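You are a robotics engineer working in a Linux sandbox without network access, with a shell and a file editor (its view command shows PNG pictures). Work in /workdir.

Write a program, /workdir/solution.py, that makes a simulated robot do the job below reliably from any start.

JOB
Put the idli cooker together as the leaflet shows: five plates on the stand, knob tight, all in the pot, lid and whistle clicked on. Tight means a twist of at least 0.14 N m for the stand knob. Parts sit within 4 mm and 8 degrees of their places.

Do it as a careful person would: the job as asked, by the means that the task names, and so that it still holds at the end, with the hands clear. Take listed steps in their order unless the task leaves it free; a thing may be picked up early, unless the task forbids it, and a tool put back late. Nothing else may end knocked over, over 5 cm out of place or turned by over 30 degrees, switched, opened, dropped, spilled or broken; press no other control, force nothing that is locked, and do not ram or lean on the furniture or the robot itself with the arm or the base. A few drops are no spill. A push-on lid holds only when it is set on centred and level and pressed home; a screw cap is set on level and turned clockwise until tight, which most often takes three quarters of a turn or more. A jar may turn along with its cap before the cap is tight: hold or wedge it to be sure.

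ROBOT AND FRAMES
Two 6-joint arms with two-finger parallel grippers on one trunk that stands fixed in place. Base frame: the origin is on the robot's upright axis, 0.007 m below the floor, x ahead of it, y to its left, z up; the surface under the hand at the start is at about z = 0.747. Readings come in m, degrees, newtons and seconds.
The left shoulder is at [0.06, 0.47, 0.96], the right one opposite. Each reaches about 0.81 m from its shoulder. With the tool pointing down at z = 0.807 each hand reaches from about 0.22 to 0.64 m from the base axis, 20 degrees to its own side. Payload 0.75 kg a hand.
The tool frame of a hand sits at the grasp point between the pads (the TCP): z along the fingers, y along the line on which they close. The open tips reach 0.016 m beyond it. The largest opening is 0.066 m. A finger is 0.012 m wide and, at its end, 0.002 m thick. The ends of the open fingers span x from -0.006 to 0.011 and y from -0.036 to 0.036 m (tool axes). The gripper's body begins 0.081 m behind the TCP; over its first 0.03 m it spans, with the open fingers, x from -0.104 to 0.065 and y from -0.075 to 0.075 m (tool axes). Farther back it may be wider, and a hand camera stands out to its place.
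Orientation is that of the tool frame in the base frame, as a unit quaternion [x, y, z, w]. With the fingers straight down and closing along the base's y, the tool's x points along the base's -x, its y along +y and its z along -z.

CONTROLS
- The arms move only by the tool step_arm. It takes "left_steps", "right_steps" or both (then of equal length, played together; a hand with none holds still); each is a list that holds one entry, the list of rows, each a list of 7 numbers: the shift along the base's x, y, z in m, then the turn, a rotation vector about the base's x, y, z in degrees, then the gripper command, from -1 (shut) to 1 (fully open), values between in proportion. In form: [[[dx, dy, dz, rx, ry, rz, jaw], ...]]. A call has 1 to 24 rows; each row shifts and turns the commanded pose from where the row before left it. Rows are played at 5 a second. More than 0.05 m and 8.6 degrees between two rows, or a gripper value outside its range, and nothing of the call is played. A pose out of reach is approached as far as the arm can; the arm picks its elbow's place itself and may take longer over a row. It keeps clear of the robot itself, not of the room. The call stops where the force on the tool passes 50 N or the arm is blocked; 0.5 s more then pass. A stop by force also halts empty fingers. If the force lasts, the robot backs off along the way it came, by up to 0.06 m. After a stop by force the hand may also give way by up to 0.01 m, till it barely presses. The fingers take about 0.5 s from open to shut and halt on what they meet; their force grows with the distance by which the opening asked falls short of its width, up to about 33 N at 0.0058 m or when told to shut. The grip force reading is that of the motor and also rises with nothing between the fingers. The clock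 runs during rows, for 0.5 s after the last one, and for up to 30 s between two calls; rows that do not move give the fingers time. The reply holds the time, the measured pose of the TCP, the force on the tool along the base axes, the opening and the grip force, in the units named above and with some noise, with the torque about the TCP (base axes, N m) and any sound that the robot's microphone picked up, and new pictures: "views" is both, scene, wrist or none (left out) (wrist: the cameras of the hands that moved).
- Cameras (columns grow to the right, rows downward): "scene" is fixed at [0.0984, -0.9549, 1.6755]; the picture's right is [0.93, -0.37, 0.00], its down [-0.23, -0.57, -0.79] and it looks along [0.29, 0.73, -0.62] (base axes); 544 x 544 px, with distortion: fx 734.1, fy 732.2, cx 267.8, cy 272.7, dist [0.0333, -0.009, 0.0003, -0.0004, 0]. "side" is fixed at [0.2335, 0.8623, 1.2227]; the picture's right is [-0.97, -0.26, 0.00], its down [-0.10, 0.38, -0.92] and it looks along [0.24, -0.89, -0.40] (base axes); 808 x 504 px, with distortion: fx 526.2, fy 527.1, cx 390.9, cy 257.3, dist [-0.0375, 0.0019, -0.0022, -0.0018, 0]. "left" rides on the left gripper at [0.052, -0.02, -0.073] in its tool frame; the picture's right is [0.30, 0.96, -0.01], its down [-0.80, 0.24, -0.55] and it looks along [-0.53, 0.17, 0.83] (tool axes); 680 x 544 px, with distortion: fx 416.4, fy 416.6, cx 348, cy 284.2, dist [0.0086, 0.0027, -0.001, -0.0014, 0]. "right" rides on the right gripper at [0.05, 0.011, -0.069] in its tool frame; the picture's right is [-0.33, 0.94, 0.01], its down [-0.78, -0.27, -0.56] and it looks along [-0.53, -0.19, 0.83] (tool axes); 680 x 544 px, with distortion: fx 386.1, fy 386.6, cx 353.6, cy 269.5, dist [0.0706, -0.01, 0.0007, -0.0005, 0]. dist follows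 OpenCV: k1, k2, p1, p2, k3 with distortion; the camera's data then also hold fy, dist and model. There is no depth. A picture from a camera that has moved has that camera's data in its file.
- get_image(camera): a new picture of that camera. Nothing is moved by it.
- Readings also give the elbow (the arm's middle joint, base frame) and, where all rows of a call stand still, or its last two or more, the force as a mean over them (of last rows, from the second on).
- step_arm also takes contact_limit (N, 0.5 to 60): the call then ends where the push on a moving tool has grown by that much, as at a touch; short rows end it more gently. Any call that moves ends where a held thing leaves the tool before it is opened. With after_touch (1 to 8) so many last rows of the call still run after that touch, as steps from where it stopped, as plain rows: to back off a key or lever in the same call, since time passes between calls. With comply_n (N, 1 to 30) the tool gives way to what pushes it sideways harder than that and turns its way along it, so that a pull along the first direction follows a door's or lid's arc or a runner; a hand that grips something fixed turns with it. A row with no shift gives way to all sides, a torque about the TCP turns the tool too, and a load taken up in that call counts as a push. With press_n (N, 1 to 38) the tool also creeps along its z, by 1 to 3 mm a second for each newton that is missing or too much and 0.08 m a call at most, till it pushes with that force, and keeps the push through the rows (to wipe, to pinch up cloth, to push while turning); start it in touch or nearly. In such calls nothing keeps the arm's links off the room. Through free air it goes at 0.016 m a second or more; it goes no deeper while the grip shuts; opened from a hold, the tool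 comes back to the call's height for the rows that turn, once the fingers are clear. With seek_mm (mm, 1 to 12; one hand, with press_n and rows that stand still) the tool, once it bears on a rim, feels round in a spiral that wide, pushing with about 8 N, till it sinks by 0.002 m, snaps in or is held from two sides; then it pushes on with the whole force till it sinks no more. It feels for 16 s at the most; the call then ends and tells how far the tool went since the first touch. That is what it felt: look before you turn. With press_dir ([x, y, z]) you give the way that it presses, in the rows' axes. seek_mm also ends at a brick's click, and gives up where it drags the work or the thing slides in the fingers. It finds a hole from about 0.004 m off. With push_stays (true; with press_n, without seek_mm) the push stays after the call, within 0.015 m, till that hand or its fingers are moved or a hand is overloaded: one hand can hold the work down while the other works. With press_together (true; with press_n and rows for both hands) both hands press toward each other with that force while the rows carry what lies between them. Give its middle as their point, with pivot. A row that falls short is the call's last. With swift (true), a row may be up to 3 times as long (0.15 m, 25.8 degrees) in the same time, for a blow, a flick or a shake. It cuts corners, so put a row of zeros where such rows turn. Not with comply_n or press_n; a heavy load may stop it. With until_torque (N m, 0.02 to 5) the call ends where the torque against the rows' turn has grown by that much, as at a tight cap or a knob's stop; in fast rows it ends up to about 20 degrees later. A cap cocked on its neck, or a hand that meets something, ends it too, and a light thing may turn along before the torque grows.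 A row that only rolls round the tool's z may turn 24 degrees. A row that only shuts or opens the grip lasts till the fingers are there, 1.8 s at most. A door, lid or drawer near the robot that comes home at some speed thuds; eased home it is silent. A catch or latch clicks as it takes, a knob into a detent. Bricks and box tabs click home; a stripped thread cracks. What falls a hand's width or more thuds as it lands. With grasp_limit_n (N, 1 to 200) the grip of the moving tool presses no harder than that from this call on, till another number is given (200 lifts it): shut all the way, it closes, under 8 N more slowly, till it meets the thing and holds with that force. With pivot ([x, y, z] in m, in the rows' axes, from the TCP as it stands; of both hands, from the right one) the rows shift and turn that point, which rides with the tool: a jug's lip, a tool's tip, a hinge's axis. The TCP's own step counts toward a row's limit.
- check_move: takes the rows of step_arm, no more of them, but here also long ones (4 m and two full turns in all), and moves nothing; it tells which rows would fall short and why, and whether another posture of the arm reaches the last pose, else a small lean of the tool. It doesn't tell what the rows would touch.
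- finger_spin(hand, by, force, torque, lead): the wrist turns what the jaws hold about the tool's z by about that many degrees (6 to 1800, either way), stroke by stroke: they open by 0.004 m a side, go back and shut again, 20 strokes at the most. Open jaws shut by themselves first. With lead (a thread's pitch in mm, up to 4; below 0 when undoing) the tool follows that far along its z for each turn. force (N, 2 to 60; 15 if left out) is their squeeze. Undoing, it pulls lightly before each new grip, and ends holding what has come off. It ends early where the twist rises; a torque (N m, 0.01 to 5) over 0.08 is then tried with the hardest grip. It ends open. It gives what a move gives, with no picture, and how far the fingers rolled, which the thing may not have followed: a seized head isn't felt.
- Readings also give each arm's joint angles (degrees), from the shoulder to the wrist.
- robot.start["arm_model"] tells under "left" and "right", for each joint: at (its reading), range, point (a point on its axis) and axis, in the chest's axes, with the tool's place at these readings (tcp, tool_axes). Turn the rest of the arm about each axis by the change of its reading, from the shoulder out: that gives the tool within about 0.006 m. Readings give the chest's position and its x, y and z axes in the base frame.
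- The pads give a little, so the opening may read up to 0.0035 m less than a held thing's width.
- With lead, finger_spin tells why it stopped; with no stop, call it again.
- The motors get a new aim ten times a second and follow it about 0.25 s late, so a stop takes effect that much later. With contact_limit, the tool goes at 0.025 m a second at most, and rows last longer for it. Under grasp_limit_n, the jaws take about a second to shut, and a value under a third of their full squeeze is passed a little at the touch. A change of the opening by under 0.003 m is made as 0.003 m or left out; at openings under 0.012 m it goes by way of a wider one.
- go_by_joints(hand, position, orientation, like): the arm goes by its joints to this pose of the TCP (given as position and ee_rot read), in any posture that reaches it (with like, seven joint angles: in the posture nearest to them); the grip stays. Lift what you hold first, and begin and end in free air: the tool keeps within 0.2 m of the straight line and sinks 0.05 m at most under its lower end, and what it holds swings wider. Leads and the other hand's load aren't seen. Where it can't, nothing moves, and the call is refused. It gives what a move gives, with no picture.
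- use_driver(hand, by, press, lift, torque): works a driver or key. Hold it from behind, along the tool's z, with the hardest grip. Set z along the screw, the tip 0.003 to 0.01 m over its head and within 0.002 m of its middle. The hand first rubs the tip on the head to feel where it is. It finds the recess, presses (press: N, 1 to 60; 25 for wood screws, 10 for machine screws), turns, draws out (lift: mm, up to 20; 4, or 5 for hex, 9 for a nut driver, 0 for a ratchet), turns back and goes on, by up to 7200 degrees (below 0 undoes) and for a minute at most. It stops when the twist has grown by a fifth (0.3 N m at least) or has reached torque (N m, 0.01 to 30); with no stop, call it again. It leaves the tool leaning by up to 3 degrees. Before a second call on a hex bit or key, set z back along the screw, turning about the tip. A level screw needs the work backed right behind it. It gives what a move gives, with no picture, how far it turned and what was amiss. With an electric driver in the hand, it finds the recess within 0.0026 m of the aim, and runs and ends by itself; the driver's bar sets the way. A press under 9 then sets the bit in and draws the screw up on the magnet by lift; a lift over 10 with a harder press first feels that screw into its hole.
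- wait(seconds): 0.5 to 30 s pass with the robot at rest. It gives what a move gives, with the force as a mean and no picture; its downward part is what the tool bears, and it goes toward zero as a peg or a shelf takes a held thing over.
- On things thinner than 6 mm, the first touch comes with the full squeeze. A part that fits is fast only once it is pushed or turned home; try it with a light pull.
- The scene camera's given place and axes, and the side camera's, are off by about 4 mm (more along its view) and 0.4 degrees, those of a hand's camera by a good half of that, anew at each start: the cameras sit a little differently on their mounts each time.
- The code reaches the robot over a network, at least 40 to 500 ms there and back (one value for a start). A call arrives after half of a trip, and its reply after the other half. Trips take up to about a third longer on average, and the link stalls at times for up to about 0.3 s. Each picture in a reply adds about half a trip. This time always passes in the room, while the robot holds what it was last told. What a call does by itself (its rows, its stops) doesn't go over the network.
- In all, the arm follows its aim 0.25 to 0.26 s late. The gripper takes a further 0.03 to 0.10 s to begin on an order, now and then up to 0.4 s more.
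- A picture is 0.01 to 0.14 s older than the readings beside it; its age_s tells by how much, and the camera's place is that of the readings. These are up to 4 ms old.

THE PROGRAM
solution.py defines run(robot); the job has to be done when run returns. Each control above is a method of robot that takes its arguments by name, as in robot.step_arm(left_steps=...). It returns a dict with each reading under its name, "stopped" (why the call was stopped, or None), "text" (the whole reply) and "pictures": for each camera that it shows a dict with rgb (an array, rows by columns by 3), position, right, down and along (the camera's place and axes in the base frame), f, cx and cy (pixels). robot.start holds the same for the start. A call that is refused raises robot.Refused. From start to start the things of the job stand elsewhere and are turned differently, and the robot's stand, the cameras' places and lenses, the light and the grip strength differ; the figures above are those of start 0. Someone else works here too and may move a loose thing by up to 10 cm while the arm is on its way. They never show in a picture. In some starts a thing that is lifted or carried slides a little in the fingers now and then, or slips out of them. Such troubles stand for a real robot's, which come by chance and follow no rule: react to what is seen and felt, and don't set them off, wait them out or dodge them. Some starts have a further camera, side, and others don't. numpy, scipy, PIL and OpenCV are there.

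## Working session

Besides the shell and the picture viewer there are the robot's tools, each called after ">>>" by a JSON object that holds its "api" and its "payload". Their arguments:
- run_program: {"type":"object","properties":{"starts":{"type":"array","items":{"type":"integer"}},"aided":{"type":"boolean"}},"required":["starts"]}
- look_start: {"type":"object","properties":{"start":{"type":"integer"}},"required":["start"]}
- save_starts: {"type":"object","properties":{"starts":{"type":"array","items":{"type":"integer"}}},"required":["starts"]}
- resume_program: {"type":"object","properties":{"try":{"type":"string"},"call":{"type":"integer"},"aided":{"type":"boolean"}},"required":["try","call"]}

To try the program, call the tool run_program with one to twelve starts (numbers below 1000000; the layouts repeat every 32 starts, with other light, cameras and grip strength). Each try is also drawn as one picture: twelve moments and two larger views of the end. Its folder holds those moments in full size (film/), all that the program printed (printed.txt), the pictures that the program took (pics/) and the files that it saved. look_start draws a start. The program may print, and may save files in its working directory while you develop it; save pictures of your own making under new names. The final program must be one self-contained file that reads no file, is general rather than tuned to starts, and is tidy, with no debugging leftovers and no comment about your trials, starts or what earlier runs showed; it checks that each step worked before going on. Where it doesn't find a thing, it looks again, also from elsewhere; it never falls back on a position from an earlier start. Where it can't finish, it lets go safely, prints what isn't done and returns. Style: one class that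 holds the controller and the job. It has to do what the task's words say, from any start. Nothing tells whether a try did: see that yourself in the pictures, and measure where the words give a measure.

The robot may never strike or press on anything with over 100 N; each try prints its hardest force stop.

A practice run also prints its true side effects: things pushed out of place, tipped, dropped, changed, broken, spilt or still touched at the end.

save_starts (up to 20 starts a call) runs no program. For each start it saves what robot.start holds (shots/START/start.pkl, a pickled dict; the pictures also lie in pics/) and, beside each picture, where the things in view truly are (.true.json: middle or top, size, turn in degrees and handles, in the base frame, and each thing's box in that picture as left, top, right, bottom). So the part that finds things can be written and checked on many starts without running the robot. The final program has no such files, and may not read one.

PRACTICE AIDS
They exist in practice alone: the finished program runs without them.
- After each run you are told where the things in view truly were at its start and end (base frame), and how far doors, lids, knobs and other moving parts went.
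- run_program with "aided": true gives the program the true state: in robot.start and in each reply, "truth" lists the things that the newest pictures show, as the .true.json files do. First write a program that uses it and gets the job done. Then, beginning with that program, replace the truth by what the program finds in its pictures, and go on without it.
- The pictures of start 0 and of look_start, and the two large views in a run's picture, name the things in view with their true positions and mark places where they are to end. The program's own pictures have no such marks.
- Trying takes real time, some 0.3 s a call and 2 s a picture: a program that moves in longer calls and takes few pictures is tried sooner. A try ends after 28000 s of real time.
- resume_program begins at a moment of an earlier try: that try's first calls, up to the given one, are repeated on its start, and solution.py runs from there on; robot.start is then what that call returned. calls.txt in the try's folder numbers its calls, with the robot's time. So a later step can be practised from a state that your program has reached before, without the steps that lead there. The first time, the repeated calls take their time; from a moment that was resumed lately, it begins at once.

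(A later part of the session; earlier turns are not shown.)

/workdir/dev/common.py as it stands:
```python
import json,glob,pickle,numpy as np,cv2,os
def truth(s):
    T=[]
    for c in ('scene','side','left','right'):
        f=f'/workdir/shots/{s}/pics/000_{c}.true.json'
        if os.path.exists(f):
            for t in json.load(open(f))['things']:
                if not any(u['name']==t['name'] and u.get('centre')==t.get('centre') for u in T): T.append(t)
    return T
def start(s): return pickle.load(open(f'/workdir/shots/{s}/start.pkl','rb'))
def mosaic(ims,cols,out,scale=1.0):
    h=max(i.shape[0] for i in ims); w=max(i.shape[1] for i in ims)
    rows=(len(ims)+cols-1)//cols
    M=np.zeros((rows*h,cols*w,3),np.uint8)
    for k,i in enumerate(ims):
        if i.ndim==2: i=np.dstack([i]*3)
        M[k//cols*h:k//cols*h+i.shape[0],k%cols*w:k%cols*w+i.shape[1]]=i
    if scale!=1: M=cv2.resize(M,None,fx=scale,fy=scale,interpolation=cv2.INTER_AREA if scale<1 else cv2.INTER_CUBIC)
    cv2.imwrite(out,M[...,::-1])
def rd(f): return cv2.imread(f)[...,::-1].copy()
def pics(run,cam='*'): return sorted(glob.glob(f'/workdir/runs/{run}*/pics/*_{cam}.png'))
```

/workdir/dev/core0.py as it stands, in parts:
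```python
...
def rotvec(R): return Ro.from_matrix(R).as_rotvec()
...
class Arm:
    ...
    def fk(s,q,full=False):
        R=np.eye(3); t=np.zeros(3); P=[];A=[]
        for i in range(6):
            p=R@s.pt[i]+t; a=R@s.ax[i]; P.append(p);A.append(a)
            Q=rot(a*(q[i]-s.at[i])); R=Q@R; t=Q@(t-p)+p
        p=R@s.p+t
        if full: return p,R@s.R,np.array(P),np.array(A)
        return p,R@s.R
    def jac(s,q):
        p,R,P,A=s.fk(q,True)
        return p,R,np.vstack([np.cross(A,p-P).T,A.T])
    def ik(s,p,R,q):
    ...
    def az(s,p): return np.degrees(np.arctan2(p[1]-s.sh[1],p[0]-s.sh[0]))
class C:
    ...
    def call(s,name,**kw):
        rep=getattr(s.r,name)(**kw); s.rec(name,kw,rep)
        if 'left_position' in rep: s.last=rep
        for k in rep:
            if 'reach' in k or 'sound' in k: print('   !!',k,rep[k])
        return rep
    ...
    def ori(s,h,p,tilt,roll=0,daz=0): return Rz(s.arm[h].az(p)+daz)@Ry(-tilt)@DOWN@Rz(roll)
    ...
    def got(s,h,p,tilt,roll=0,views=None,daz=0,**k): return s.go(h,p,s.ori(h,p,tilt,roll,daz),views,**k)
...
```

View /workdir/dev/m0.png

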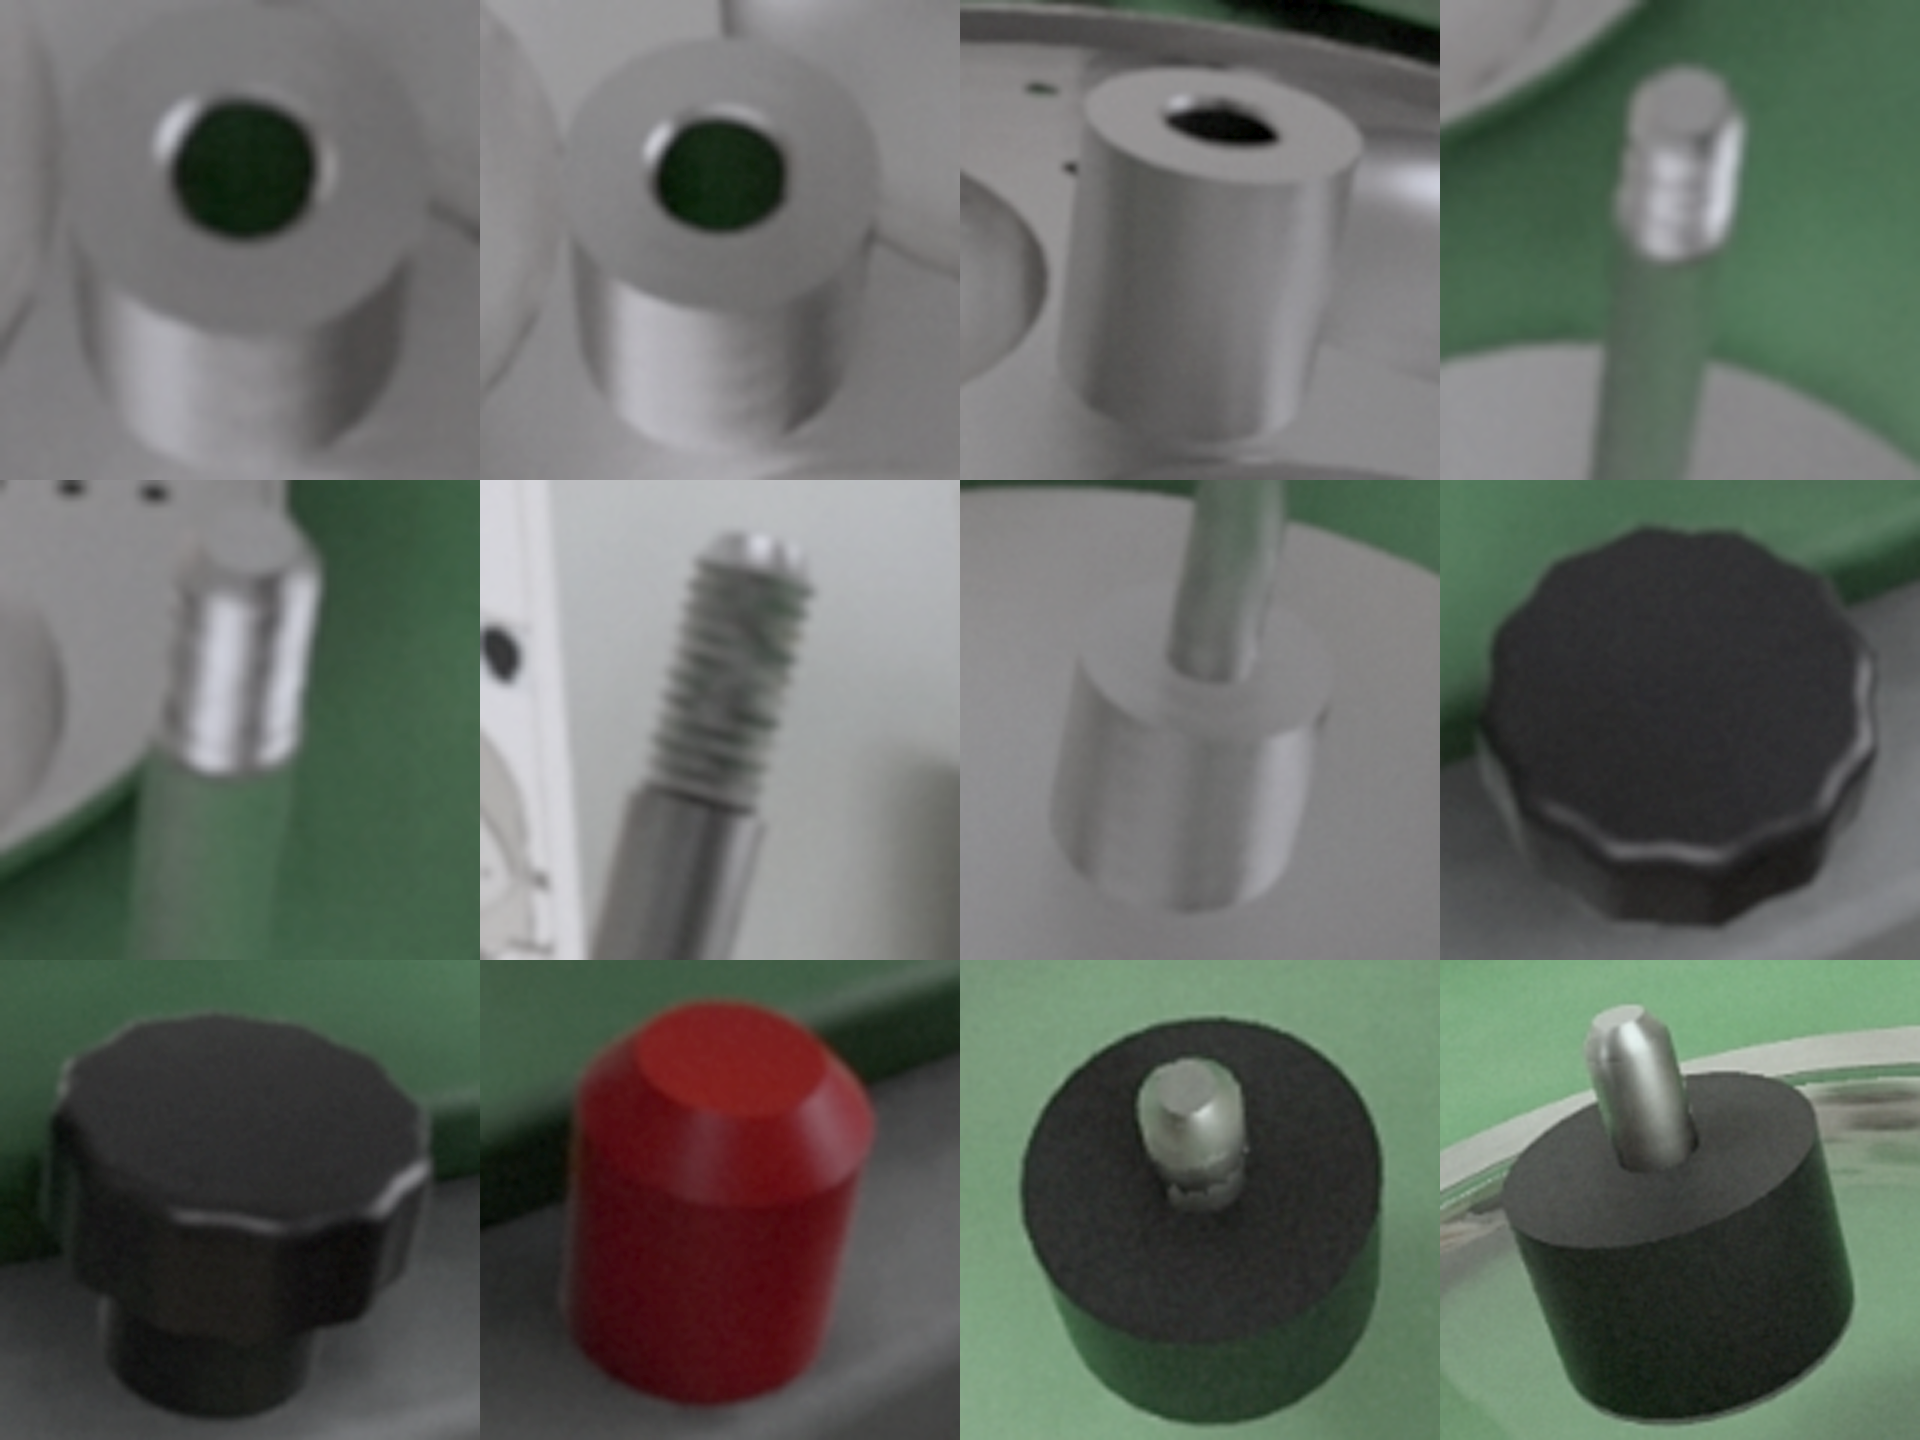

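View /workdir/runs/004_start0/film.png

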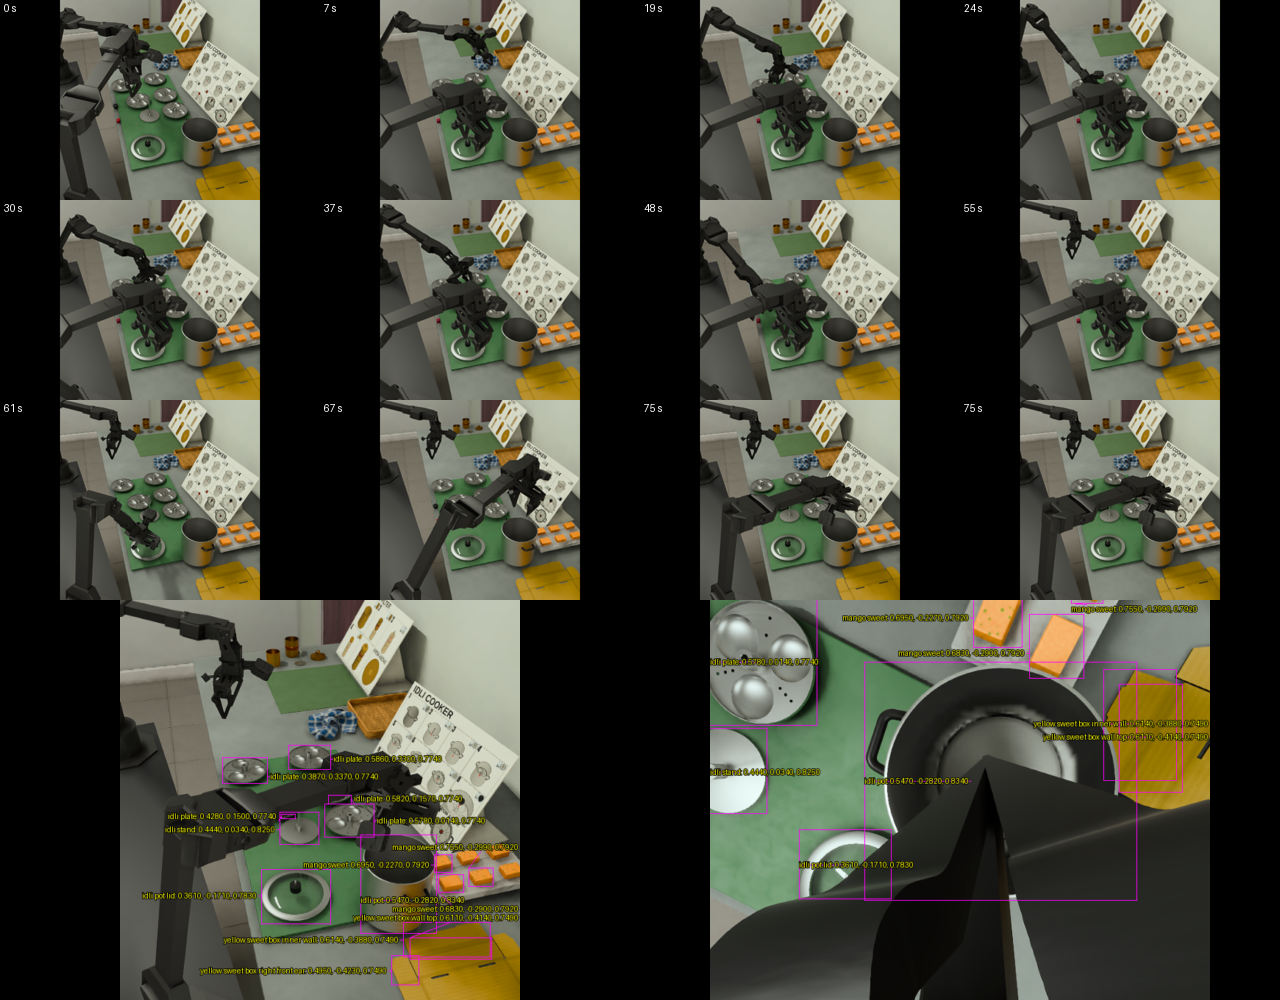

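```bash
cd /workdir/dev; cat > e2.py <<'E'
def goq(c,h,q,views=None,still=2,step=0.03):
    A=c.arm[h]
    q0,_=A.ik(*c.cmd[h],c.q(h))
    n=1
    while True:
        P=[c.cmd[h]]+[A.fk(q0+(q-q0)*i/n) for i in range(1,n+1)]
        rows=[[*(b[0]-a[0]),*np.degrees(rotvec(b[1]@a[1].T)),c.jaw[h]] for a,b in zip(P,P[1:])]
        r=np.array(rows)
        if np.linalg.norm(r[:,:3],axis=1).max()<step and np.linalg.norm(r[:,3:6],axis=1).max()<8.3: break
        n+=1
    rows=r.tolist()+[[0]*6+[c.jaw[h]]]*still
    c.cmd[h]=P[-1]
    while rows:
        kw={h+'_steps':[rows[:24]]}; rows=rows[24:]
        if views and not rows: kw['views']=views
        c.call('step_arm',**kw)
    c.log[-1]['qc']=q.copy(); c.log[-1]['h']=h
def main(c):
    rng=np.random.default_rng(1)
    L,R='left','right'; W='wrist'
    c.got(R,[0.3,-0.45,1.05],0)
    pl=np.array([t['centre'] for t in c.r.start['truth'] if t['name']=='idli plate'])
    A=c.arm[L]; k=0
    while k<36:
        p=np.array([rng.uniform(.25,.6),rng.uniform(0.05,.55),rng.uniform(.94,1.03)])
        tilt=rng.uniform(-5,35); roll=rng.uniform(-165,165)
        if k%3==0: roll*=0.3
        Q=c.ori(L,p,tilt,roll,rng.uniform(-40,40))
        q0=np.radians([-A.az(p),20,80,0,60,roll])
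        q,ok=A.ik(p,Q,q0)
        if not ok or q[4]<np.radians(25) or q[2]<np.radians(35): continue
        cam=p+Q@[.05,-.02,-.07]; ax=Q@[-.53,.17,.83]
        d=pl-cam; dist=np.linalg.norm(d,axis=1)
        if np.sum((d@ax/dist>0.85)&(dist<0.38))<2: continue
        goq(c,L,q,W); k+=1
    p=np.array([0.38,pl[:,1].mean(),0.94])
    q,ok=A.ik(p,c.ori(L,p,0,30),np.radians([-A.az(p),20,80,0,60,30]))
    goq(c,L,q,W)
    for j in range(6):
        for sg in (1,-1):
            e=np.zeros(6); e[j]=np.radians(4)*sg
            goq(c,L,q+e); goq(c,L,q,W)
    qq=q.copy()
    for sg in (-1,1,-1):
        for i in range(12):
            qq=qq+np.radians(0.3)*sg
            goq(c,L,qq,still=0)
        goq(c,L,qq,still=3); goq(c,L,qq,still=20)
E
cat core0.py e2.py > ../solution.py
```

```text
(no output)
```

>>> {"api": "run_program", "payload": {"starts": [0,4,12,17,25,30], "aided": true}}

```text
start 0: the program ran to its end; ended at 178 s after 104 calls; force stops 0; side effects: none; picture: runs/005_start0/film.png
truly, at the start (base frame, m): idli pot middle [0.547, -0.282, 0.834], turned 88.0 degrees; idli stand middle [0.444, 0.034, 0.825], turned 45.0 degrees; idli plate middle [0.426, 0.161, 0.774], turned 85.0 degrees; idli plate middle [0.387, 0.337, 0.774], turned 7.0 degrees; idli plate middle [0.582, 0.157, 0.774], turned -161.0 degrees; idli plate middle [0.586, 0.33, 0.774], turned 87.0 degrees; idli plate middle [0.578, 0.014, 0.774], turned 89.0 degrees; stand knob middle [0.302, 0.172, 0.758], turned -81.0 degrees; idli pot lid middle [0.361, -0.171, 0.783], turned -74.0 degrees; whistle middle [0.286, 0.058, 0.758], turned 129.0 degrees; green board middle [0.473, 0.052, 0.753], turned -97.0 degrees
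truly, at the end (base frame, m): idli pot middle [0.547, -0.282, 0.834], turned 88.0 degrees; idli stand middle [0.444, 0.034, 0.825], turned 45.0 degrees; idli plate middle [0.426, 0.161, 0.774], turned 85.0 degrees; idli plate middle [0.387, 0.337, 0.774], turned 7.0 degrees; idli plate middle [0.582, 0.157, 0.774], turned -161.0 degrees; idli plate middle [0.586, 0.33, 0.774], turned 87.0 degrees; idli plate middle [0.578, 0.014, 0.774], turned 89.0 degrees; stand knob middle [0.302, 0.172, 0.758], turned -81.0 degrees; idli pot lid middle [0.361, -0.171, 0.783], turned -74.0 degrees; whistle middle [0.286, 0.058, 0.758], turned 129.0 degrees; green board middle [0.473, 0.052, 0.753], turned -97.0 degrees; yellow sweet box right front ear middle [0.495, -0.423, 0.749], turned to -0.0 degrees (shut 90.0, open 0.0); yellow sweet box right side middle [0.483, -0.524, 0.749], turned to 0.0 degrees (shut 90.0, open 0.0); yellow sweet box right back ear middle [0.471, -0.622, 0.749], turned to 0.0 degrees (shut 90.0, open 0.0); yellow sweet box front wall middle [0.608, -0.439, 0.749], turned to -0.0 degrees (shut 90.0, open 0.0); yellow sweet box middle [0.596, -0.538, 0.749], turned 173.0 degrees
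truly, parts that move: yellow sweet box right front ear turns from 90 (shut) to 0 (open) degrees: -0 at the start, -0 to -0 on the way, -0 at the end; yellow sweet box right side turns from 90 (shut) to 0 (open) degrees: 0 at the start, 0 to 0 on the way, 0 at the end; yellow sweet box right back ear turns from 90 (shut) to 0 (open) degrees: 0 at the start, 0 to 0 on the way, 0 at the end; yellow sweet box front wall turns from 90 (shut) to 0 (open) degrees: -0 at the start, -0 to -0 on the way, -0 at the end
1 right t 2.8 err [0.7 0.3 0.8] [0.5 0.8 0.1] [11.4, 1.6, 6.8] None [  4.3 -21.6 113.6   0.6  88.9  -0.6] [-0.48  0.69 -0.65  0.6   0.83 -0.57] fk [-0.1 -0.2 -0.3]

start 4: the program ran to its end; ended at 210 s after 106 calls; force stops 0; side effects: none; picture: runs/005_start4/film.png
truly, at the start (base frame, m): idli pot middle [0.54, -0.233, 0.838], turned -100.0 degrees; idli stand middle [0.42, -0.051, 0.829], turned 60.0 degrees; idli plate middle [0.397, 0.097, 0.776], turned 13.0 degrees; idli plate middle [0.374, 0.275, 0.776], turned -109.0 degrees; idli plate middle [0.557, 0.12, 0.776], turned 113.0 degrees; idli plate middle [0.549, 0.279, 0.776], turned -56.0 degrees; idli plate middle [0.553, -0.051, 0.776], turned -89.0 degrees; stand knob middle [0.279, -0.072, 0.772], turned 16.0 degrees; idli pot lid middle [0.325, -0.233, 0.786], turned 148.0 degrees; whistle middle [0.315, 0.006, 0.771], turned -5.0 degrees; green board middle [0.459, 0.001, 0.754], turned -95.0 degrees
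truly, at the end (base frame, m): idli pot middle [0.54, -0.233, 0.838], turned -100.0 degrees; idli stand middle [0.42, -0.051, 0.829], turned 60.0 degrees; idli plate middle [0.397, 0.097, 0.776], turned 13.0 degrees; idli plate middle [0.374, 0.275, 0.776], turned -109.0 degrees; idli plate middle [0.557, 0.12, 0.776], turned 113.0 degrees; idli plate middle [0.549, 0.279, 0.776], turned -56.0 degrees; idli plate middle [0.553, -0.051, 0.776], turned -89.0 degrees; stand knob middle [0.279, -0.072, 0.772], turned 16.0 degrees; idli pot lid middle [0.325, -0.233, 0.786], turned 148.0 degrees; whistle middle [0.315, 0.006, 0.771], turned -5.0 degrees; green board middle [0.459, 0.001, 0.754], turned -95.0 degrees; yellow sweet box right front ear middle [0.493, -0.465, 0.749], turned to -0.0 degrees (shut 90.0, open 0.0); yellow sweet box right side middle [0.483, -0.567, 0.749], turned to 0.0 degrees (shut 90.0, open 0.0); yellow sweet box right back ear middle [0.474, -0.665, 0.749], turned to 0.0 degrees (shut 90.0, open 0.0); yellow sweet box front wall middle [0.606, -0.478, 0.749], turned to -0.0 degrees (shut 90.0, open 0.0); yellow sweet box wall top middle [0.608, -0.452, 0.749], turned to -0.0 degrees (shut 90.0, open 0.0)
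truly, parts that move: yellow sweet box right front ear turns from 90 (shut) to 0 (open) degrees: -0 at the start, -0 to -0 on the way, -0 at the end; yellow sweet box right side turns from 90 (shut) to 0 (open) degrees: 0 at the start, 0 to 0 on the way, 0 at the end; yellow sweet box right back ear turns from 90 (shut) to 0 (open) degrees: 0 at the start, 0 to 0 on the way, 0 at the end; yellow sweet box front wall turns from 90 (shut) to 0 (open) degrees: -0 at the start, -0 to -0 on the way, -0 at the end; yellow sweet box wall top turns from 90 (shut) to 0 (open) degrees: -0 at the start, -0 to -0 on the way, -0 at the end
1 right t 3.1 err [-0.4 -1.6 -0.9] [ 0.5  0.9 -0.3] [11.4, 2.6, 6.0] None [  3.9 -21.8 114.1   0.5  88.7  -0.6] [-0.85  0.49 -0.17  0.5   0.63 -0.53] fk [-0.3 -0.3 -0.2]

start 12: the program ran to its end; ended at 218 s after 104 calls; force stops 0; side effects: none; picture: runs/005_start12/film.png
truly, at the start (base frame, m): idli pot middle [0.577, -0.206, 0.831], turned -93.0 degrees; idli stand middle [0.426, -0.019, 0.821], turned -69.0 degrees; idli plate middle [0.42, 0.127, 0.769], turned -66.0 degrees; idli plate middle [0.437, 0.288, 0.769], turned -48.0 degrees; idli plate middle [0.579, 0.118, 0.769], turned 94.0 degrees; idli plate middle [0.58, 0.3, 0.769], turned -49.0 degrees; idli plate middle [0.591, -0.024, 0.769], turned -65.0 degrees; stand knob middle [0.344, 0.051, 0.765], turned -7.0 degrees; idli pot lid middle [0.389, -0.162, 0.779], turned 106.0 degrees; whistle middle [0.403, -0.301, 0.764], turned 174.0 degrees; green board middle [0.483, 0.024, 0.748], turned -95.0 degrees; yellow sweet box right front ear middle [0.528, -0.419, 0.743], turned to -0.0 degrees (shut 90.0, open 0.0); mango sweet middle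 [0.721, -0.215, 0.799], turned 87.0 degrees; mango sweet middle [0.711, -0.278, 0.787], turned 85.0 degrees; yellow sweet box inner wall middle [0.646, -0.379, 0.743], turned to 0.0 degrees (shut 90.0, open 0.0); yellow sweet box wall top middle [0.644, -0.404, 0.743], turned to -0.0 degrees (shut 90.0, open 0.0)
truly, at the end (base frame, m): idli pot middle [0.577, -0.206, 0.831], turned -93.0 degrees; idli stand middle [0.426, -0.019, 0.821], turned -69.0 degrees; idli plate middle [0.42, 0.127, 0.769], turned -66.0 degrees; idli plate middle [0.437, 0.288, 0.769], turned -48.0 degrees; idli plate middle [0.579, 0.118, 0.769], turned 94.0 degrees; idli plate middle [0.58, 0.3, 0.769], turned -49.0 degrees; idli plate middle [0.591, -0.024, 0.769], turned -65.0 degrees; stand knob middle [0.344, 0.051, 0.765], turned -7.0 degrees; idli pot lid middle [0.389, -0.162, 0.779], turned 106.0 degrees; whistle middle [0.403, -0.301, 0.764], turned 174.0 degrees; green board middle [0.483, 0.024, 0.748], turned -95.0 degrees; yellow sweet box right front ear middle [0.528, -0.419, 0.743], turned to -0.0 degrees (shut 90.0, open 0.0); yellow sweet box right side middle [0.52, -0.52, 0.743], turned to 0.0 degrees (shut 90.0, open 0.0); yellow sweet box right back ear middle [0.512, -0.618, 0.743], turned to 0.0 degrees (shut 90.0, open 0.0); idli cooker leaflet middle [0.844, 0.081, 0.875], turned -90.0 degrees
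truly, parts that move: yellow sweet box right front ear turns from 90 (shut) to 0 (open) degrees: -0 at the start, -0 to -0 on the way, -0 at the end; yellow sweet box inner wall turns from 90 (shut) to 0 (open) degrees: 0 at the start, 0 to 0 on the way, 0 at the end; yellow sweet box wall top turns from 90 (shut) to 0 (open) degrees: -0 at the start, -0 to -0 on the way, -0 at the end; yellow sweet box right side turns from 90 (shut) to 0 (open) degrees: 0 at the start, 0 to 0 on the way, 0 at the end; yellow sweet box right back ear turns from 90 (shut) to 0 (open) degrees: 0 at the start, 0 to 0 on the way, 0 at the end
1 right t 3.0 err [ 2.4 -0.1  2.6] [0.6 0.1 0.2] [12.3, 2.8, 6.0] None [  4.1 -21.8 113.4   0.6  88.5  -0.8] [-0.69  0.49 -0.89  0.6   0.46 -0.75] fk [ 0.1 -0.5  0. ]

start 17: the program ran to its end; ended at 184 s after 106 calls; force stops 0; side effects: none; picture: runs/005_start17/film.png
truly, at the start (base frame, m): idli pot middle [0.574, -0.169, 0.831], turned -86.0 degrees; idli stand middle [0.407, 0.008, 0.822], turned -33.0 degrees; idli plate middle [0.362, 0.13, 0.772], turned 155.0 degrees; idli plate middle [0.341, 0.333, 0.772], turned 87.0 degrees; idli plate middle [0.535, 0.148, 0.772], turned 19.0 degrees; idli plate middle [0.544, 0.293, 0.772], turned 34.0 degrees; idli plate middle [0.581, 0.017, 0.772], turned 106.0 degrees; stand knob middle [0.409, -0.084, 0.768], turned 60.0 degrees; idli pot lid middle [0.385, -0.182, 0.782], turned 98.0 degrees; whistle middle [0.287, 0.114, 0.768], turned 56.0 degrees; green board middle [0.46, 0.04, 0.752], turned -89.0 degrees
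truly, at the end (base frame, m): idli pot middle [0.574, -0.169, 0.831], turned -86.0 degrees; idli stand middle [0.407, 0.008, 0.822], turned -33.0 degrees; idli plate middle [0.362, 0.13, 0.772], turned 155.0 degrees; idli plate middle [0.341, 0.333, 0.772], turned 87.0 degrees; idli plate middle [0.535, 0.148, 0.772], turned 19.0 degrees; idli plate middle [0.544, 0.293, 0.772], turned 34.0 degrees; idli plate middle [0.581, 0.017, 0.772], turned 106.0 degrees; stand knob middle [0.409, -0.084, 0.768], turned 60.0 degrees; idli pot lid middle [0.385, -0.182, 0.782], turned 98.0 degrees; whistle middle [0.287, 0.114, 0.768], turned 56.0 degrees; green board middle [0.46, 0.04, 0.752], turned -89.0 degrees; yellow sweet box right front ear middle [0.561, -0.439, 0.747], turned to -0.0 degrees (shut 90.0, open 0.0); yellow sweet box right side middle [0.566, -0.54, 0.747], turned to 0.0 degrees (shut 90.0, open 0.0); idli cooker leaflet middle [0.812, 0.091, 0.879], turned -77.0 degrees; napkin middle [0.635, 0.521, 0.761], its own corners [[0.614, 0.471, 0.746], [0.571, 0.562, 0.769], [0.585, 0.549, 0.76], [0.705, 0.46, 0.746]], 29% lying open; yellow sweet box right back ear middle [0.572, -0.639, 0.747], turned to 0.0 degrees (shut 90.0, open 0.0)
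truly, parts that move: yellow sweet box right front ear turns from 90 (shut) to 0 (open) degrees: -0 at the start, -0 to -0 on the way, -0 at the end; yellow sweet box right side turns from 90 (shut) to 0 (open) degrees: 0 at the start, 0 to 0 on the way, 0 at the end; yellow sweet box right back ear turns from 90 (shut) to 0 (open) degrees: 0 at the start, 0 to 0 on the way, 0 at the end
1 right t 2.8 err [1.2 0.4 0.8] [ 0.7  0.8 -0.1] [11.2, 2.6, 6.1] None [  4.3 -21.5 113.5   0.7  88.9  -0.5] [-0.49  0.84 -0.79  0.7   0.81 -0.48] fk [ 0.2  0.1 -0.2]

start 25: the program ran to its end; ended at 192 s after 105 calls; force stops 0; side effects: none; picture: runs/005_start25/film.png
truly, at the start (base frame, m): idli pot middle [0.571, -0.068, 0.831], turned -91.0 degrees; idli stand middle [0.446, 0.074, 0.821], turned -136.0 degrees; idli plate middle [0.416, 0.238, 0.769], turned 94.0 degrees; idli plate middle [0.419, 0.397, 0.769], turned 107.0 degrees; idli plate middle [0.585, 0.231, 0.769], turned 164.0 degrees; idli plate middle [0.596, 0.415, 0.769], turned -147.0 degrees; idli plate middle [0.613, 0.074, 0.769], turned -132.0 degrees; stand knob middle [0.314, 0.183, 0.765], turned -98.0 degrees; idli pot lid middle [0.401, -0.066, 0.779], turned -35.0 degrees; whistle middle [0.304, 0.089, 0.764], turned 148.0 degrees; green board middle [0.489, 0.14, 0.748], turned -94.0 degrees; yellow sweet box right front ear middle [0.531, -0.326, 0.743], turned to -0.0 degrees (shut 90.0, open 0.0)
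truly, at the end (base frame, m): idli pot middle [0.571, -0.068, 0.831], turned -91.0 degrees; idli stand middle [0.446, 0.074, 0.821], turned -136.0 degrees; idli plate middle [0.416, 0.238, 0.769], turned 94.0 degrees; idli plate middle [0.419, 0.397, 0.769], turned 107.0 degrees; idli plate middle [0.585, 0.231, 0.769], turned 164.0 degrees; idli plate middle [0.596, 0.415, 0.769], turned -147.0 degrees; idli plate middle [0.613, 0.074, 0.769], turned -132.0 degrees; stand knob middle [0.314, 0.183, 0.765], turned -98.0 degrees; idli pot lid middle [0.401, -0.066, 0.779], turned -35.0 degrees; whistle middle [0.304, 0.089, 0.764], turned 148.0 degrees; green board middle [0.489, 0.14, 0.748], turned -94.0 degrees; yellow sweet box right side middle [0.523, -0.428, 0.743], turned to 0.0 degrees (shut 90.0, open 0.0); yellow sweet box right back ear middle [0.516, -0.526, 0.743], turned to 0.0 degrees (shut 90.0, open 0.0); yellow sweet box right front ear middle [0.531, -0.326, 0.743], turned to -0.0 degrees (shut 90.0, open 0.0); yellow sweet box right lid wing middle [0.519, -0.624, 0.743], turned to 0.0 degrees (shut 90.0, open 0.0)
truly, parts that move: yellow sweet box right front ear turns from 90 (shut) to 0 (open) degrees: -0 at the start, -0 to -0 on the way, -0 at the end; yellow sweet box right side turns from 90 (shut) to 0 (open) degrees: 0 at the start, 0 to 0 on the way, 0 at the end; yellow sweet box right lid wing turns from 90 (shut) to 0 (open) degrees: 0 at the start, 0 to 0 on the way, 0 at the end; yellow sweet box right back ear turns from 90 (shut) to 0 (open) degrees: 0 at the start, 0 to 0 on the way, 0 at the end
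1 right t 3.4 err [5.  1.2 1.8] [ 0.9  0.4 -0.1] [12.9, 2.0, 5.1] None [  4.2 -21.2 113.    0.9  88.5  -0.6] [-0.57  1.1  -1.3   0.9   0.45 -0.56] fk [-0.1 -0.1  0.3]

start 30: the program ran to its end; ended at 198 s after 106 calls; force stops 0; side effects: none; picture: runs/005_start30/film.png
truly, at the start (base frame, m): idli pot middle [0.554, -0.224, 0.831], turned -85.0 degrees; idli stand middle [0.399, -0.094, 0.822], turned 11.0 degrees; idli plate middle [0.396, 0.104, 0.772], turned 3.0 degrees; idli plate middle [0.379, 0.313, 0.772], turned 170.0 degrees; idli plate middle [0.553, 0.134, 0.772], turned 87.0 degrees; idli plate middle [0.57, 0.304, 0.772], turned 19.0 degrees; idli plate middle [0.573, -0.01, 0.772], turned -131.0 degrees; stand knob middle [0.357, 0.01, 0.768], turned 150.0 degrees; idli pot lid middle [0.388, -0.272, 0.782], turned -23.0 degrees; whistle middle [0.336, -0.025, 0.767], turned -27.0 degrees; green board middle [0.484, 0.014, 0.751], turned -91.0 degrees
truly, at the end (base frame, m): idli pot middle [0.554, -0.224, 0.831], turned -85.0 degrees; idli stand middle [0.399, -0.094, 0.822], turned 11.0 degrees; idli plate middle [0.396, 0.104, 0.772], turned 3.0 degrees; idli plate middle [0.379, 0.313, 0.772], turned 170.0 degrees; idli plate middle [0.553, 0.134, 0.772], turned 87.0 degrees; idli plate middle [0.57, 0.304, 0.772], turned 19.0 degrees; idli plate middle [0.573, -0.01, 0.772], turned -131.0 degrees; stand knob middle [0.357, 0.01, 0.768], turned 150.0 degrees; idli pot lid middle [0.388, -0.272, 0.782], turned -23.0 degrees; whistle middle [0.336, -0.025, 0.767], turned -27.0 degrees; green board middle [0.484, 0.014, 0.751], turned -91.0 degrees; yellow sweet box right front ear middle [0.548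, -0.459, 0.747], turned to -0.0 degrees (shut 90.0, open 0.0); yellow sweet box right side middle [0.545, -0.56, 0.747], turned to 0.0 degrees (shut 90.0, open 0.0); yellow sweet box right back ear middle [0.542, -0.659, 0.747], turned to 0.0 degrees (shut 90.0, open 0.0)
truly, parts that move: yellow sweet box right front ear turns from 90 (shut) to 0 (open) degrees: -0 at the start, -0 to -0 on the way, -0 at the end; yellow sweet box right side turns from 90 (shut) to 0 (open) degrees: 0 at the start, 0 to 0 on the way, 0 at the end; yellow sweet box right back ear turns from 90 (shut) to 0 (open) degrees: 0 at the start, 0 to 0 on the way, 0 at the end
1 right t 2.6 err [-1.3  0.6  1.8] [0.5 0.7 0.1] [12.1, 2.4, 7.5] None [  4.5 -22.1 113.8   0.5  89.   -0.4] [-0.19  0.23 -0.51  0.5   0.93 -0.34] fk [ 0.2  0.3 -0. ]
```

```bash
ls /workdir/runs
```

```text
003_start0
004_start0
005_start0
005_start12
005_start17
005_start25
005_start30
005_start4
```

```bash
cd /workdir/dev; cat >> common.py <<'E'
def load(run):
    d=glob.glob(f'/workdir/runs/{run}')[0]
    L=pickle.load(open(d+'/log.pkl','rb'))
    files={c:sorted(glob.glob(d+f'/pics/*_{c}.png'),key=lambda f:int(os.path.basename(f).split('_')[0])) for c in ('left','right','scene','side')}
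    for e in L:
        for c,p in e['rep']['pictures'].items():
            p['file']=files[c].pop(0) if files[c] else None
    return L
def withrgb(p):
    p=dict(p); p['rgb']=rd(p['file']); return p
E
python3 -c "
from common import *
ims=[]
for s in (0,4,12,17,25,30):
    L=load(f'005_start{s}')
    P=[e['rep']['pictures']['left'] for e in L if 'left' in e['rep']['pictures']]
    print(len(P),P[-1]['file'])
    ims+=[rd(P[k]['file']) for k in (3,37)]
mosaic(ims,4,'m0.png',0.73)
"
cat > a1.py <<'E'
from common import *
from core0 import *
np.set_printoptions(linewidth=200,suppress=True,precision=2)
for s in (0,25):
    L=load(f'005_start{s}')
    A=Arm(L[0]['rep'],'left')
    E=[e for e in L if 'qc' in e]
    print('start',s)
    for k,e in enumerate(E):
        r=e['rep']; q=np.radians(r['left_joint angles'])[J]
        p,R,Jm=A.jac(q)
        tau=Jm.T@np.r_[r.get('left_mean force',r['left_ft_force']),r['left_torque']]
        if (k<8 or k>=61) and (s==0 or k<8 or k%2): print(k,np.degrees(q),np.degrees(e['qc']-q),tau)
E
python3 a1.py
```

```text
50 /workdir/runs/005_start0/pics/082_left.png
50 /workdir/runs/005_start4/pics/086_left.png
50 /workdir/runs/005_start12/pics/086_left.png
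50 /workdir/runs/005_start17/pics/083_left.png
50 /workdir/runs/005_start25/pics/083_left.png
50 /workdir/runs/005_start30/pics/085_left.png
start 0
0 [ 23.9  41.5  39.7   1.4 103.4 -21.7] [ 0.2  -0.24  0.86 -1.21 -1.29 -0.43] [-0.    4.05  7.45 -0.02  5.79  0.04]
1 [49.6  4.1 95.5 -3.7 76.7 45.5] [ 0.32 -0.73  0.68 -0.43 -0.91  0.71] [ 0.08 -0.54 -5.28 -0.19 -3.11 -0.05]
2 [ 50.   17.6  81.6 -16.9  61.8   7.2] [ 0.51  0.92 -0.55 -1.74 -0.65  1.33] [-1.24  1.73  5.93  0.43  4.04  0.06]
3 [ 38.7  34.9  55.1   2.1  79.2 -20.9] [ 0.33  0.02  0.43 -1.32 -1.42  0.64] [ 0.11  2.9   6.74 -0.09  4.76 -0.01]
4 [ 54.7   4.3 103.6  -0.8  65.2  68.3] [ 0.05 -0.34  0.2  -0.11 -0.45  0.24] [-0.11 -0.61 -5.23  0.02 -2.91  0.01]
5 [ 24.1 -19.9 133.6  19.9  49.7  23.8] [ 0.    0.42  0.86  0.1  -1.65 -0.45] [-0.31 -0.4  -4.31  0.42 -2.02 -0.02]
6 [37.   9.7 99.1 -4.9 39.6 -4. ] [ 0.78  0.7   0.07 -2.72 -1.46  2.52] [-0.53  1.03  5.1   0.11  3.17  0.1 ]
7 [ 42.7 -17.7 125.8  -7.6  52.4  60.5] [ 0.07  0.13  0.62 -0.12 -0.36  0.3 ] [-0.05 -0.46 -4.6  -0.27 -3.    0.  ]
61 [ 39.4  14.5  92.8   1.   73.3 -31.2] [ 0.47  0.03  0.51 -1.32 -2.    0.87] [0.17 0.6  2.65 0.01 1.89 0.03]
62 [ 39.1  14.5  92.5   1.   73.2 -31.5] [ 0.47 -0.27  0.51 -1.62 -2.2   0.87] [0.62 2.41 4.91 0.39 2.27 0.07]
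63 [ 38.8  14.5  92.4   0.6  72.6 -31.6] [ 0.47 -0.57  0.31 -1.52 -1.9   0.67] [0.11 2.04 2.93 0.15 1.43 0.04]
64 [ 38.5  14.5  91.9   0.3  72.5 -32.3] [ 0.47 -0.87  0.51 -1.52 -2.1   1.07] [0.39 3.01 3.95 0.29 1.56 0.03]
65 [ 38.2  14.5  91.3   0.   72.4 -32.5] [ 0.47 -1.17  0.81 -1.52 -2.3   0.97] [ 0.18  2.    1.33  0.01  0.28 -0.  ]
66 [ 38.   14.5  91.3  -0.3  71.9 -32.7] [ 0.37 -1.47  0.51 -1.52 -2.1   0.87] [-0.05  3.26  2.98  0.11  0.86  0.08]
67 [ 37.5  14.3  91.1  -0.3  71.4 -33.1] [ 0.57 -1.57  0.41 -1.82 -1.9   0.97] [-0.16  3.48  2.3   0.07  0.31  0.09]
68 [ 37.4  14.2  90.7  -0.8  71.3 -33.1] [ 0.37 -1.77  0.51 -1.62 -2.1   0.67] [0.38 3.58 3.01 0.31 0.69 0.08]
69 [ 36.9  13.9  90.2  -0.9  71.2 -34. ] [ 0.57 -1.77  0.71 -1.82 -2.3   1.27] [0.18 3.25 2.91 0.08 0.82 0.  ]
70 [ 36.8  13.8  89.7  -1.3  71.1 -34.1] [ 0.37 -1.97  0.91 -1.72 -2.5   1.07] [0.7  3.72 2.88 0.46 0.56 0.05]
71 [ 36.4  13.5  89.3  -1.7  70.7 -34.5] [ 0.47 -1.97  1.01 -1.62 -2.4   1.17] [ 0.09  3.75  3.06  0.17  0.61 -0.01]
72 [ 36.   13.   89.3  -1.8  70.2 -34.8] [ 0.57 -1.77  0.71 -1.82 -2.2   1.17] [ 0.33  2.77  1.39  0.12  0.03 -0.02]
73 [ 36.   13.   89.3  -1.8  70.2 -34.8] [ 0.57 -1.77  0.71 -1.82 -2.2   1.17] [0.36 3.04 1.75 0.19 0.19 0.02]
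74 [ 36.   13.   89.3  -1.8  70.2 -34.8] [ 0.57 -1.77  0.71 -1.82 -2.2   1.17] [0.33 3.08 1.74 0.18 0.14 0.04]
75 [ 36.1  13.   89.2  -1.9  70.1 -34.7] [ 0.77 -1.47  1.11 -1.42 -1.8   1.37] [-0.18 -0.07 -3.8  -0.06 -2.41 -0.02]
76 [ 36.3  13.   89.4  -1.5  70.1 -34.5] [ 0.87 -1.17  1.21 -1.52 -1.5   1.47] [ 0.   -0.9  -4.99 -0.06 -3.15  0.01]
77 [ 36.7  13.   89.4  -1.3  70.7 -34.3] [ 0.77 -0.87  1.51 -1.42 -1.8   1.57] [-0.2  -0.48 -3.62 -0.25 -2.7  -0.08]
78 [ 37.   13.   89.9  -1.2  70.7 -33.6] [ 0.77 -0.57  1.31 -1.22 -1.5   1.17] [-0.52 -1.17 -3.96 -0.39 -2.39 -0.04]
79 [ 37.2  13.   90.   -0.7  71.2 -33.5] [ 0.87 -0.27  1.51 -1.42 -1.7   1.37] [-0.05 -1.87 -3.99 -0.22 -2.28 -0.1 ]
80 [ 37.5  13.   90.4  -0.2  71.5 -33.3] [ 0.87  0.03  1.41 -1.62 -1.7   1.47] [-0.41 -1.58 -1.6  -0.17 -0.69 -0.03]
81 [ 37.8  13.   90.7  -0.2  71.7 -33. ] [ 0.87  0.33  1.41 -1.32 -1.6   1.47] [-0.29 -2.21 -2.77 -0.29 -1.07 -0.08]
82 [ 38.1  13.1  91.    0.3  72.1 -32.4] [ 0.87  0.53  1.41 -1.52 -1.7   1.17] [-0.04 -2.64 -2.31 -0.07 -0.71 -0.02]
83 [ 38.4  13.5  91.3   0.5  72.3 -32.2] [ 0.87  0.43  1.41 -1.42 -1.6   1.27] [ 0.05 -2.46 -2.91 -0.1  -1.25 -0.09]
84 [ 38.8  13.6  91.8   0.6  72.4 -31.9] [ 0.77  0.63  1.21 -1.22 -1.4   1.27] [-0.53 -2.25 -2.69 -0.37 -1.16 -0.05]
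85 [ 39.1  13.9  92.2   0.7  72.8 -31.7] [ 0.77  0.63  1.11 -1.02 -1.5   1.37] [ 0.15 -2.49 -2.41 -0.04 -0.66 -0.06]
86 [ 39.3  14.4  92.4   1.4  73.2 -31.3] [ 0.87  0.43  1.21 -1.42 -1.6   1.27] [-0.31 -1.81 -1.38 -0.2  -0.43 -0.03]
87 [ 39.3  14.4  92.4   1.4  73.3 -31.3] [ 0.87  0.43  1.21 -1.42 -1.7   1.27] [-0.15 -1.55 -1.08 -0.13 -0.33 -0.03]
88 [ 39.3  14.4  92.4   1.4  73.3 -31.3] [ 0.87  0.43  1.21 -1.42 -1.7   1.27] [-0.16 -1.56 -1.08 -0.17 -0.34 -0.07]
89 [ 39.3  14.4  92.4   1.2  73.3 -31.3] [ 0.57  0.13  0.91 -1.52 -2.    0.97] [ 0.06 -0.87 -0.77  0.1  -0.01  0.  ]
90 [ 39.   14.4  92.4   1.1  72.9 -31.5] [ 0.57 -0.17  0.61 -1.72 -1.9   0.87] [0.21 0.25 0.35 0.26 0.42 0.09]
91 [ 38.9  14.4  92.4   0.4  72.7 -31.6] [ 0.37 -0.47  0.31 -1.32 -2.    0.67] [0.45 1.99 3.62 0.32 1.96 0.03]
92 [ 38.4  14.4  92.1   0.4  72.4 -32.1] [ 0.57 -0.77  0.31 -1.62 -2.    0.87] [ 0.38  2.82  3.77  0.11  1.58 -0.01]
93 [ 38.3  14.4  91.7   0.   72.1 -32.6] [ 0.37 -1.07  0.41 -1.52 -2.    1.07] [0.24 2.66 2.55 0.25 0.88 0.08]
94 [ 38.   14.4  91.3  -0.4  71.9 -32.7] [ 0.37 -1.37  0.51 -1.42 -2.1   0.87] [0.38 3.42 3.36 0.29 1.12 0.  ]
95 [ 37.4  14.4  90.9  -0.4  71.8 -33.4] [ 0.67 -1.67  0.61 -1.72 -2.3   1.27] [ 0.09  3.07  2.32 -0.    0.48  0.  ]
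96 [ 37.4  14.1  90.7  -0.9  71.4 -33.4] [ 0.37 -1.67  0.51 -1.52 -2.2   0.97] [ 0.56  3.67  3.16  0.34  0.79 -0.02]
97 [ 37.   13.9  90.2  -1.   71.2 -33.8] [ 0.47 -1.77  0.71 -1.72 -2.3   1.07] [0.47 3.15 2.8  0.32 0.72 0.03]
98 [ 36.7  13.7  89.9  -1.4  71.  -33.8] [ 0.47 -1.87  0.71 -1.62 -2.4   0.77] [0.21 3.76 3.   0.29 0.73 0.05]
99 [ 36.2  13.3  89.5  -1.4  70.7 -34.8] [ 0.67 -1.77  0.81 -1.92 -2.4   1.47] [ 0.17  3.15  2.15  0.09  0.39 -0.03]
100 [ 36.   13.1  89.2  -1.8  70.4 -34.9] [ 0.57 -1.87  0.81 -1.82 -2.4   1.27] [0.15 3.62 2.82 0.27 0.59 0.08]
101 [ 36.   13.1  89.2  -1.8  70.4 -34.9] [ 0.57 -1.87  0.81 -1.82 -2.4   1.27] [0.34 3.71 2.94 0.34 0.64 0.06]
102 [ 36.   13.1  89.2  -1.8  70.4 -34.9] [ 0.57 -1.87  0.81 -1.82 -2.4   1.27] [0.25 3.72 2.96 0.27 0.67 0.05]
start 25
0 [ 23.9  42.   39.4   1.2 103.  -22.1] [ 0.2  -0.74  1.2  -1.   -0.93 -0.03] [ 0.05  3.55  6.78 -0.08  5.44  0.01]
1 [ 34.6 -14.7 120.7   2.1  77.6 -21.4] [ 1.86 -0.95  1.21 -0.92 -1.6   1.72] [-0.24 -0.12 -4.25 -0.13 -2.34  0.02]
2 [ 10.3  24.4  64.8   4.7  84.  -40.5] [ 0.11 -0.2   0.77 -0.93 -1.55  0.02] [ 0.39  2.16  6.11 -0.19  4.04  0.04]
3 [17.9 16.7 92.7  9.9 60.6 -8.8] [ 0.23 -1.56  0.36 -0.86 -0.76  0.71] [-0.82 -0.02 -5.23 -0.02 -3.44 -0.06]
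4 [ 53.7 -10.4 126.2 -29.5  49.9 102.9] [ 0.02 -0.77  0.57  0.27 -0.76  0.25] [ 0.77  0.07 -4.24 -0.43 -2.27  0.06]
5 [  7.1 -10.8 126.1   0.7  52.   39.9] [-0.29  0.34 -0.24 -0.05 -0.23 -0.16] [ 0.1   0.91 -0.22 -0.02 -0.88 -0.  ]
6 [  5.2  23.5  69.5   3.3  81.9 -49.1] [ 0.12 -0.06  0.68 -0.99 -1.57 -0.03] [0.44 2.06 5.94 0.02 3.75 0.02]
7 [ 23.7 -19.6 134.3  20.   48.9  23.1] [ 0.39  0.13  0.18  0.02 -0.88  0.2 ] [-0.89 -0.21 -4.18 -0.01 -2.25 -0.12]
61 [ 31.2   7.1 103.6   1.1  69.6 -31. ] [ 0.37  0.05  0.16 -1.42 -1.37  0.66] [0.53 1.4  4.05 0.36 1.79 0.09]
63 [ 30.6   7.1 102.9   0.4  69.5 -31.9] [ 0.37 -0.55  0.26 -1.32 -1.87  0.96] [0.19 2.52 3.64 0.2  1.51 0.04]
65 [ 30.1   7.1 102.4  -0.4  68.7 -32.1] [ 0.27 -1.15  0.16 -1.12 -1.67  0.56] [0.33 2.78 2.61 0.28 0.68 0.05]
67 [ 29.4   6.7 101.9  -0.7  67.9 -33.2] [ 0.37 -1.35  0.06 -1.42 -1.47  1.06] [0.56 3.49 2.63 0.45 0.36 0.08]
69 [ 28.7   6.3 101.1  -1.2  67.4 -33.6] [ 0.47 -1.55  0.26 -1.52 -1.57  0.86] [0.06 3.24 2.23 0.18 0.24 0.05]
71 [ 28.1   5.9 100.1  -1.7  67.1 -34.5] [ 0.47 -1.75  0.66 -1.62 -1.87  1.16] [ 0.46  2.98  1.54  0.35 -0.1   0.06]
73 [ 28.    5.8  99.6  -2.4  66.9 -34.5] [ 0.27 -1.95  0.86 -1.22 -1.97  0.86] [0.29 3.43 2.56 0.31 0.21 0.07]
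75 [ 28.    5.8  99.6  -2.2  66.8 -34.5] [ 0.57 -1.65  1.16 -1.12 -1.57  1.16] [ 0.25  0.37 -3.81 -0.09 -2.51 -0.03]
77 [ 28.5   5.8 100.2  -1.5  67.1 -34.1] [ 0.67 -1.05  1.16 -1.22 -1.27  1.36] [-0.23 -0.36 -3.27 -0.25 -2.32 -0.04]
79 [ 29.    5.7 100.6  -0.8  67.7 -33.3] [ 0.77 -0.35  1.36 -1.32 -1.27  1.16] [-0.16 -1.3  -3.3  -0.24 -1.85 -0.07]
81 [ 29.6   5.7 101.4  -0.4  68.2 -32.9] [ 0.77  0.25  1.16 -1.12 -1.17  1.36] [-0.15 -1.85 -2.55 -0.22 -0.9  -0.08]
83 [ 30.3   5.8 102.4   0.   68.9 -32. ] [ 0.67  0.75  0.76 -0.92 -1.27  1.06] [-0.2  -1.56 -1.91 -0.26 -0.61 -0.08]
85 [ 30.9   6.5 102.9   0.7  69.8 -31.6] [ 0.67  0.65  0.86 -1.02 -1.57  1.26] [-0.32 -0.92  0.13 -0.35  0.31 -0.09]
87 [ 31.1   6.6 103.5   1.1  69.8 -31.1] [ 0.77  0.85  0.56 -1.12 -1.27  1.06] [-0.22 -2.08 -2.3  -0.22 -0.33 -0.05]
89 [ 31.1   6.7 103.5   1.1  69.8 -31.1] [ 0.47  0.45  0.26 -1.42 -1.57  0.76] [0.07 0.66 3.54 0.08 2.04 0.04]
91 [ 30.6   6.7 103.2   0.4  69.  -31.9] [ 0.37 -0.15 -0.04 -1.32 -1.37  0.96] [0.16 2.07 4.16 0.21 2.04 0.07]
93 [ 29.8   6.7 102.4   0.   68.7 -32.6] [ 0.57 -0.75  0.16 -1.52 -1.67  1.06] [0.18 2.27 3.61 0.2  1.4  0.08]
95 [ 29.2   6.7 101.7  -0.8  68.2 -33.4] [ 0.57 -1.35  0.26 -1.32 -1.77  1.26] [ 0.12  2.55  2.1   0.17  0.45 -0.01]
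97 [ 28.7   6.4 101.1  -1.2  67.5 -33.5] [ 0.47 -1.65  0.26 -1.52 -1.67  0.76] [0.62 3.4  2.67 0.46 0.03 0.1 ]
99 [ 28.1   5.8 100.3  -1.7  66.9 -34.4] [ 0.47 -1.65  0.46 -1.62 -1.67  1.06] [ 0.34  3.12  1.76  0.3  -0.05  0.04]
101 [ 27.9   5.5 100.1  -2.1  66.5 -34.6] [ 0.37 -1.65  0.36 -1.52 -1.57  0.96] [0.1  3.29 2.46 0.24 0.22 0.04]
```

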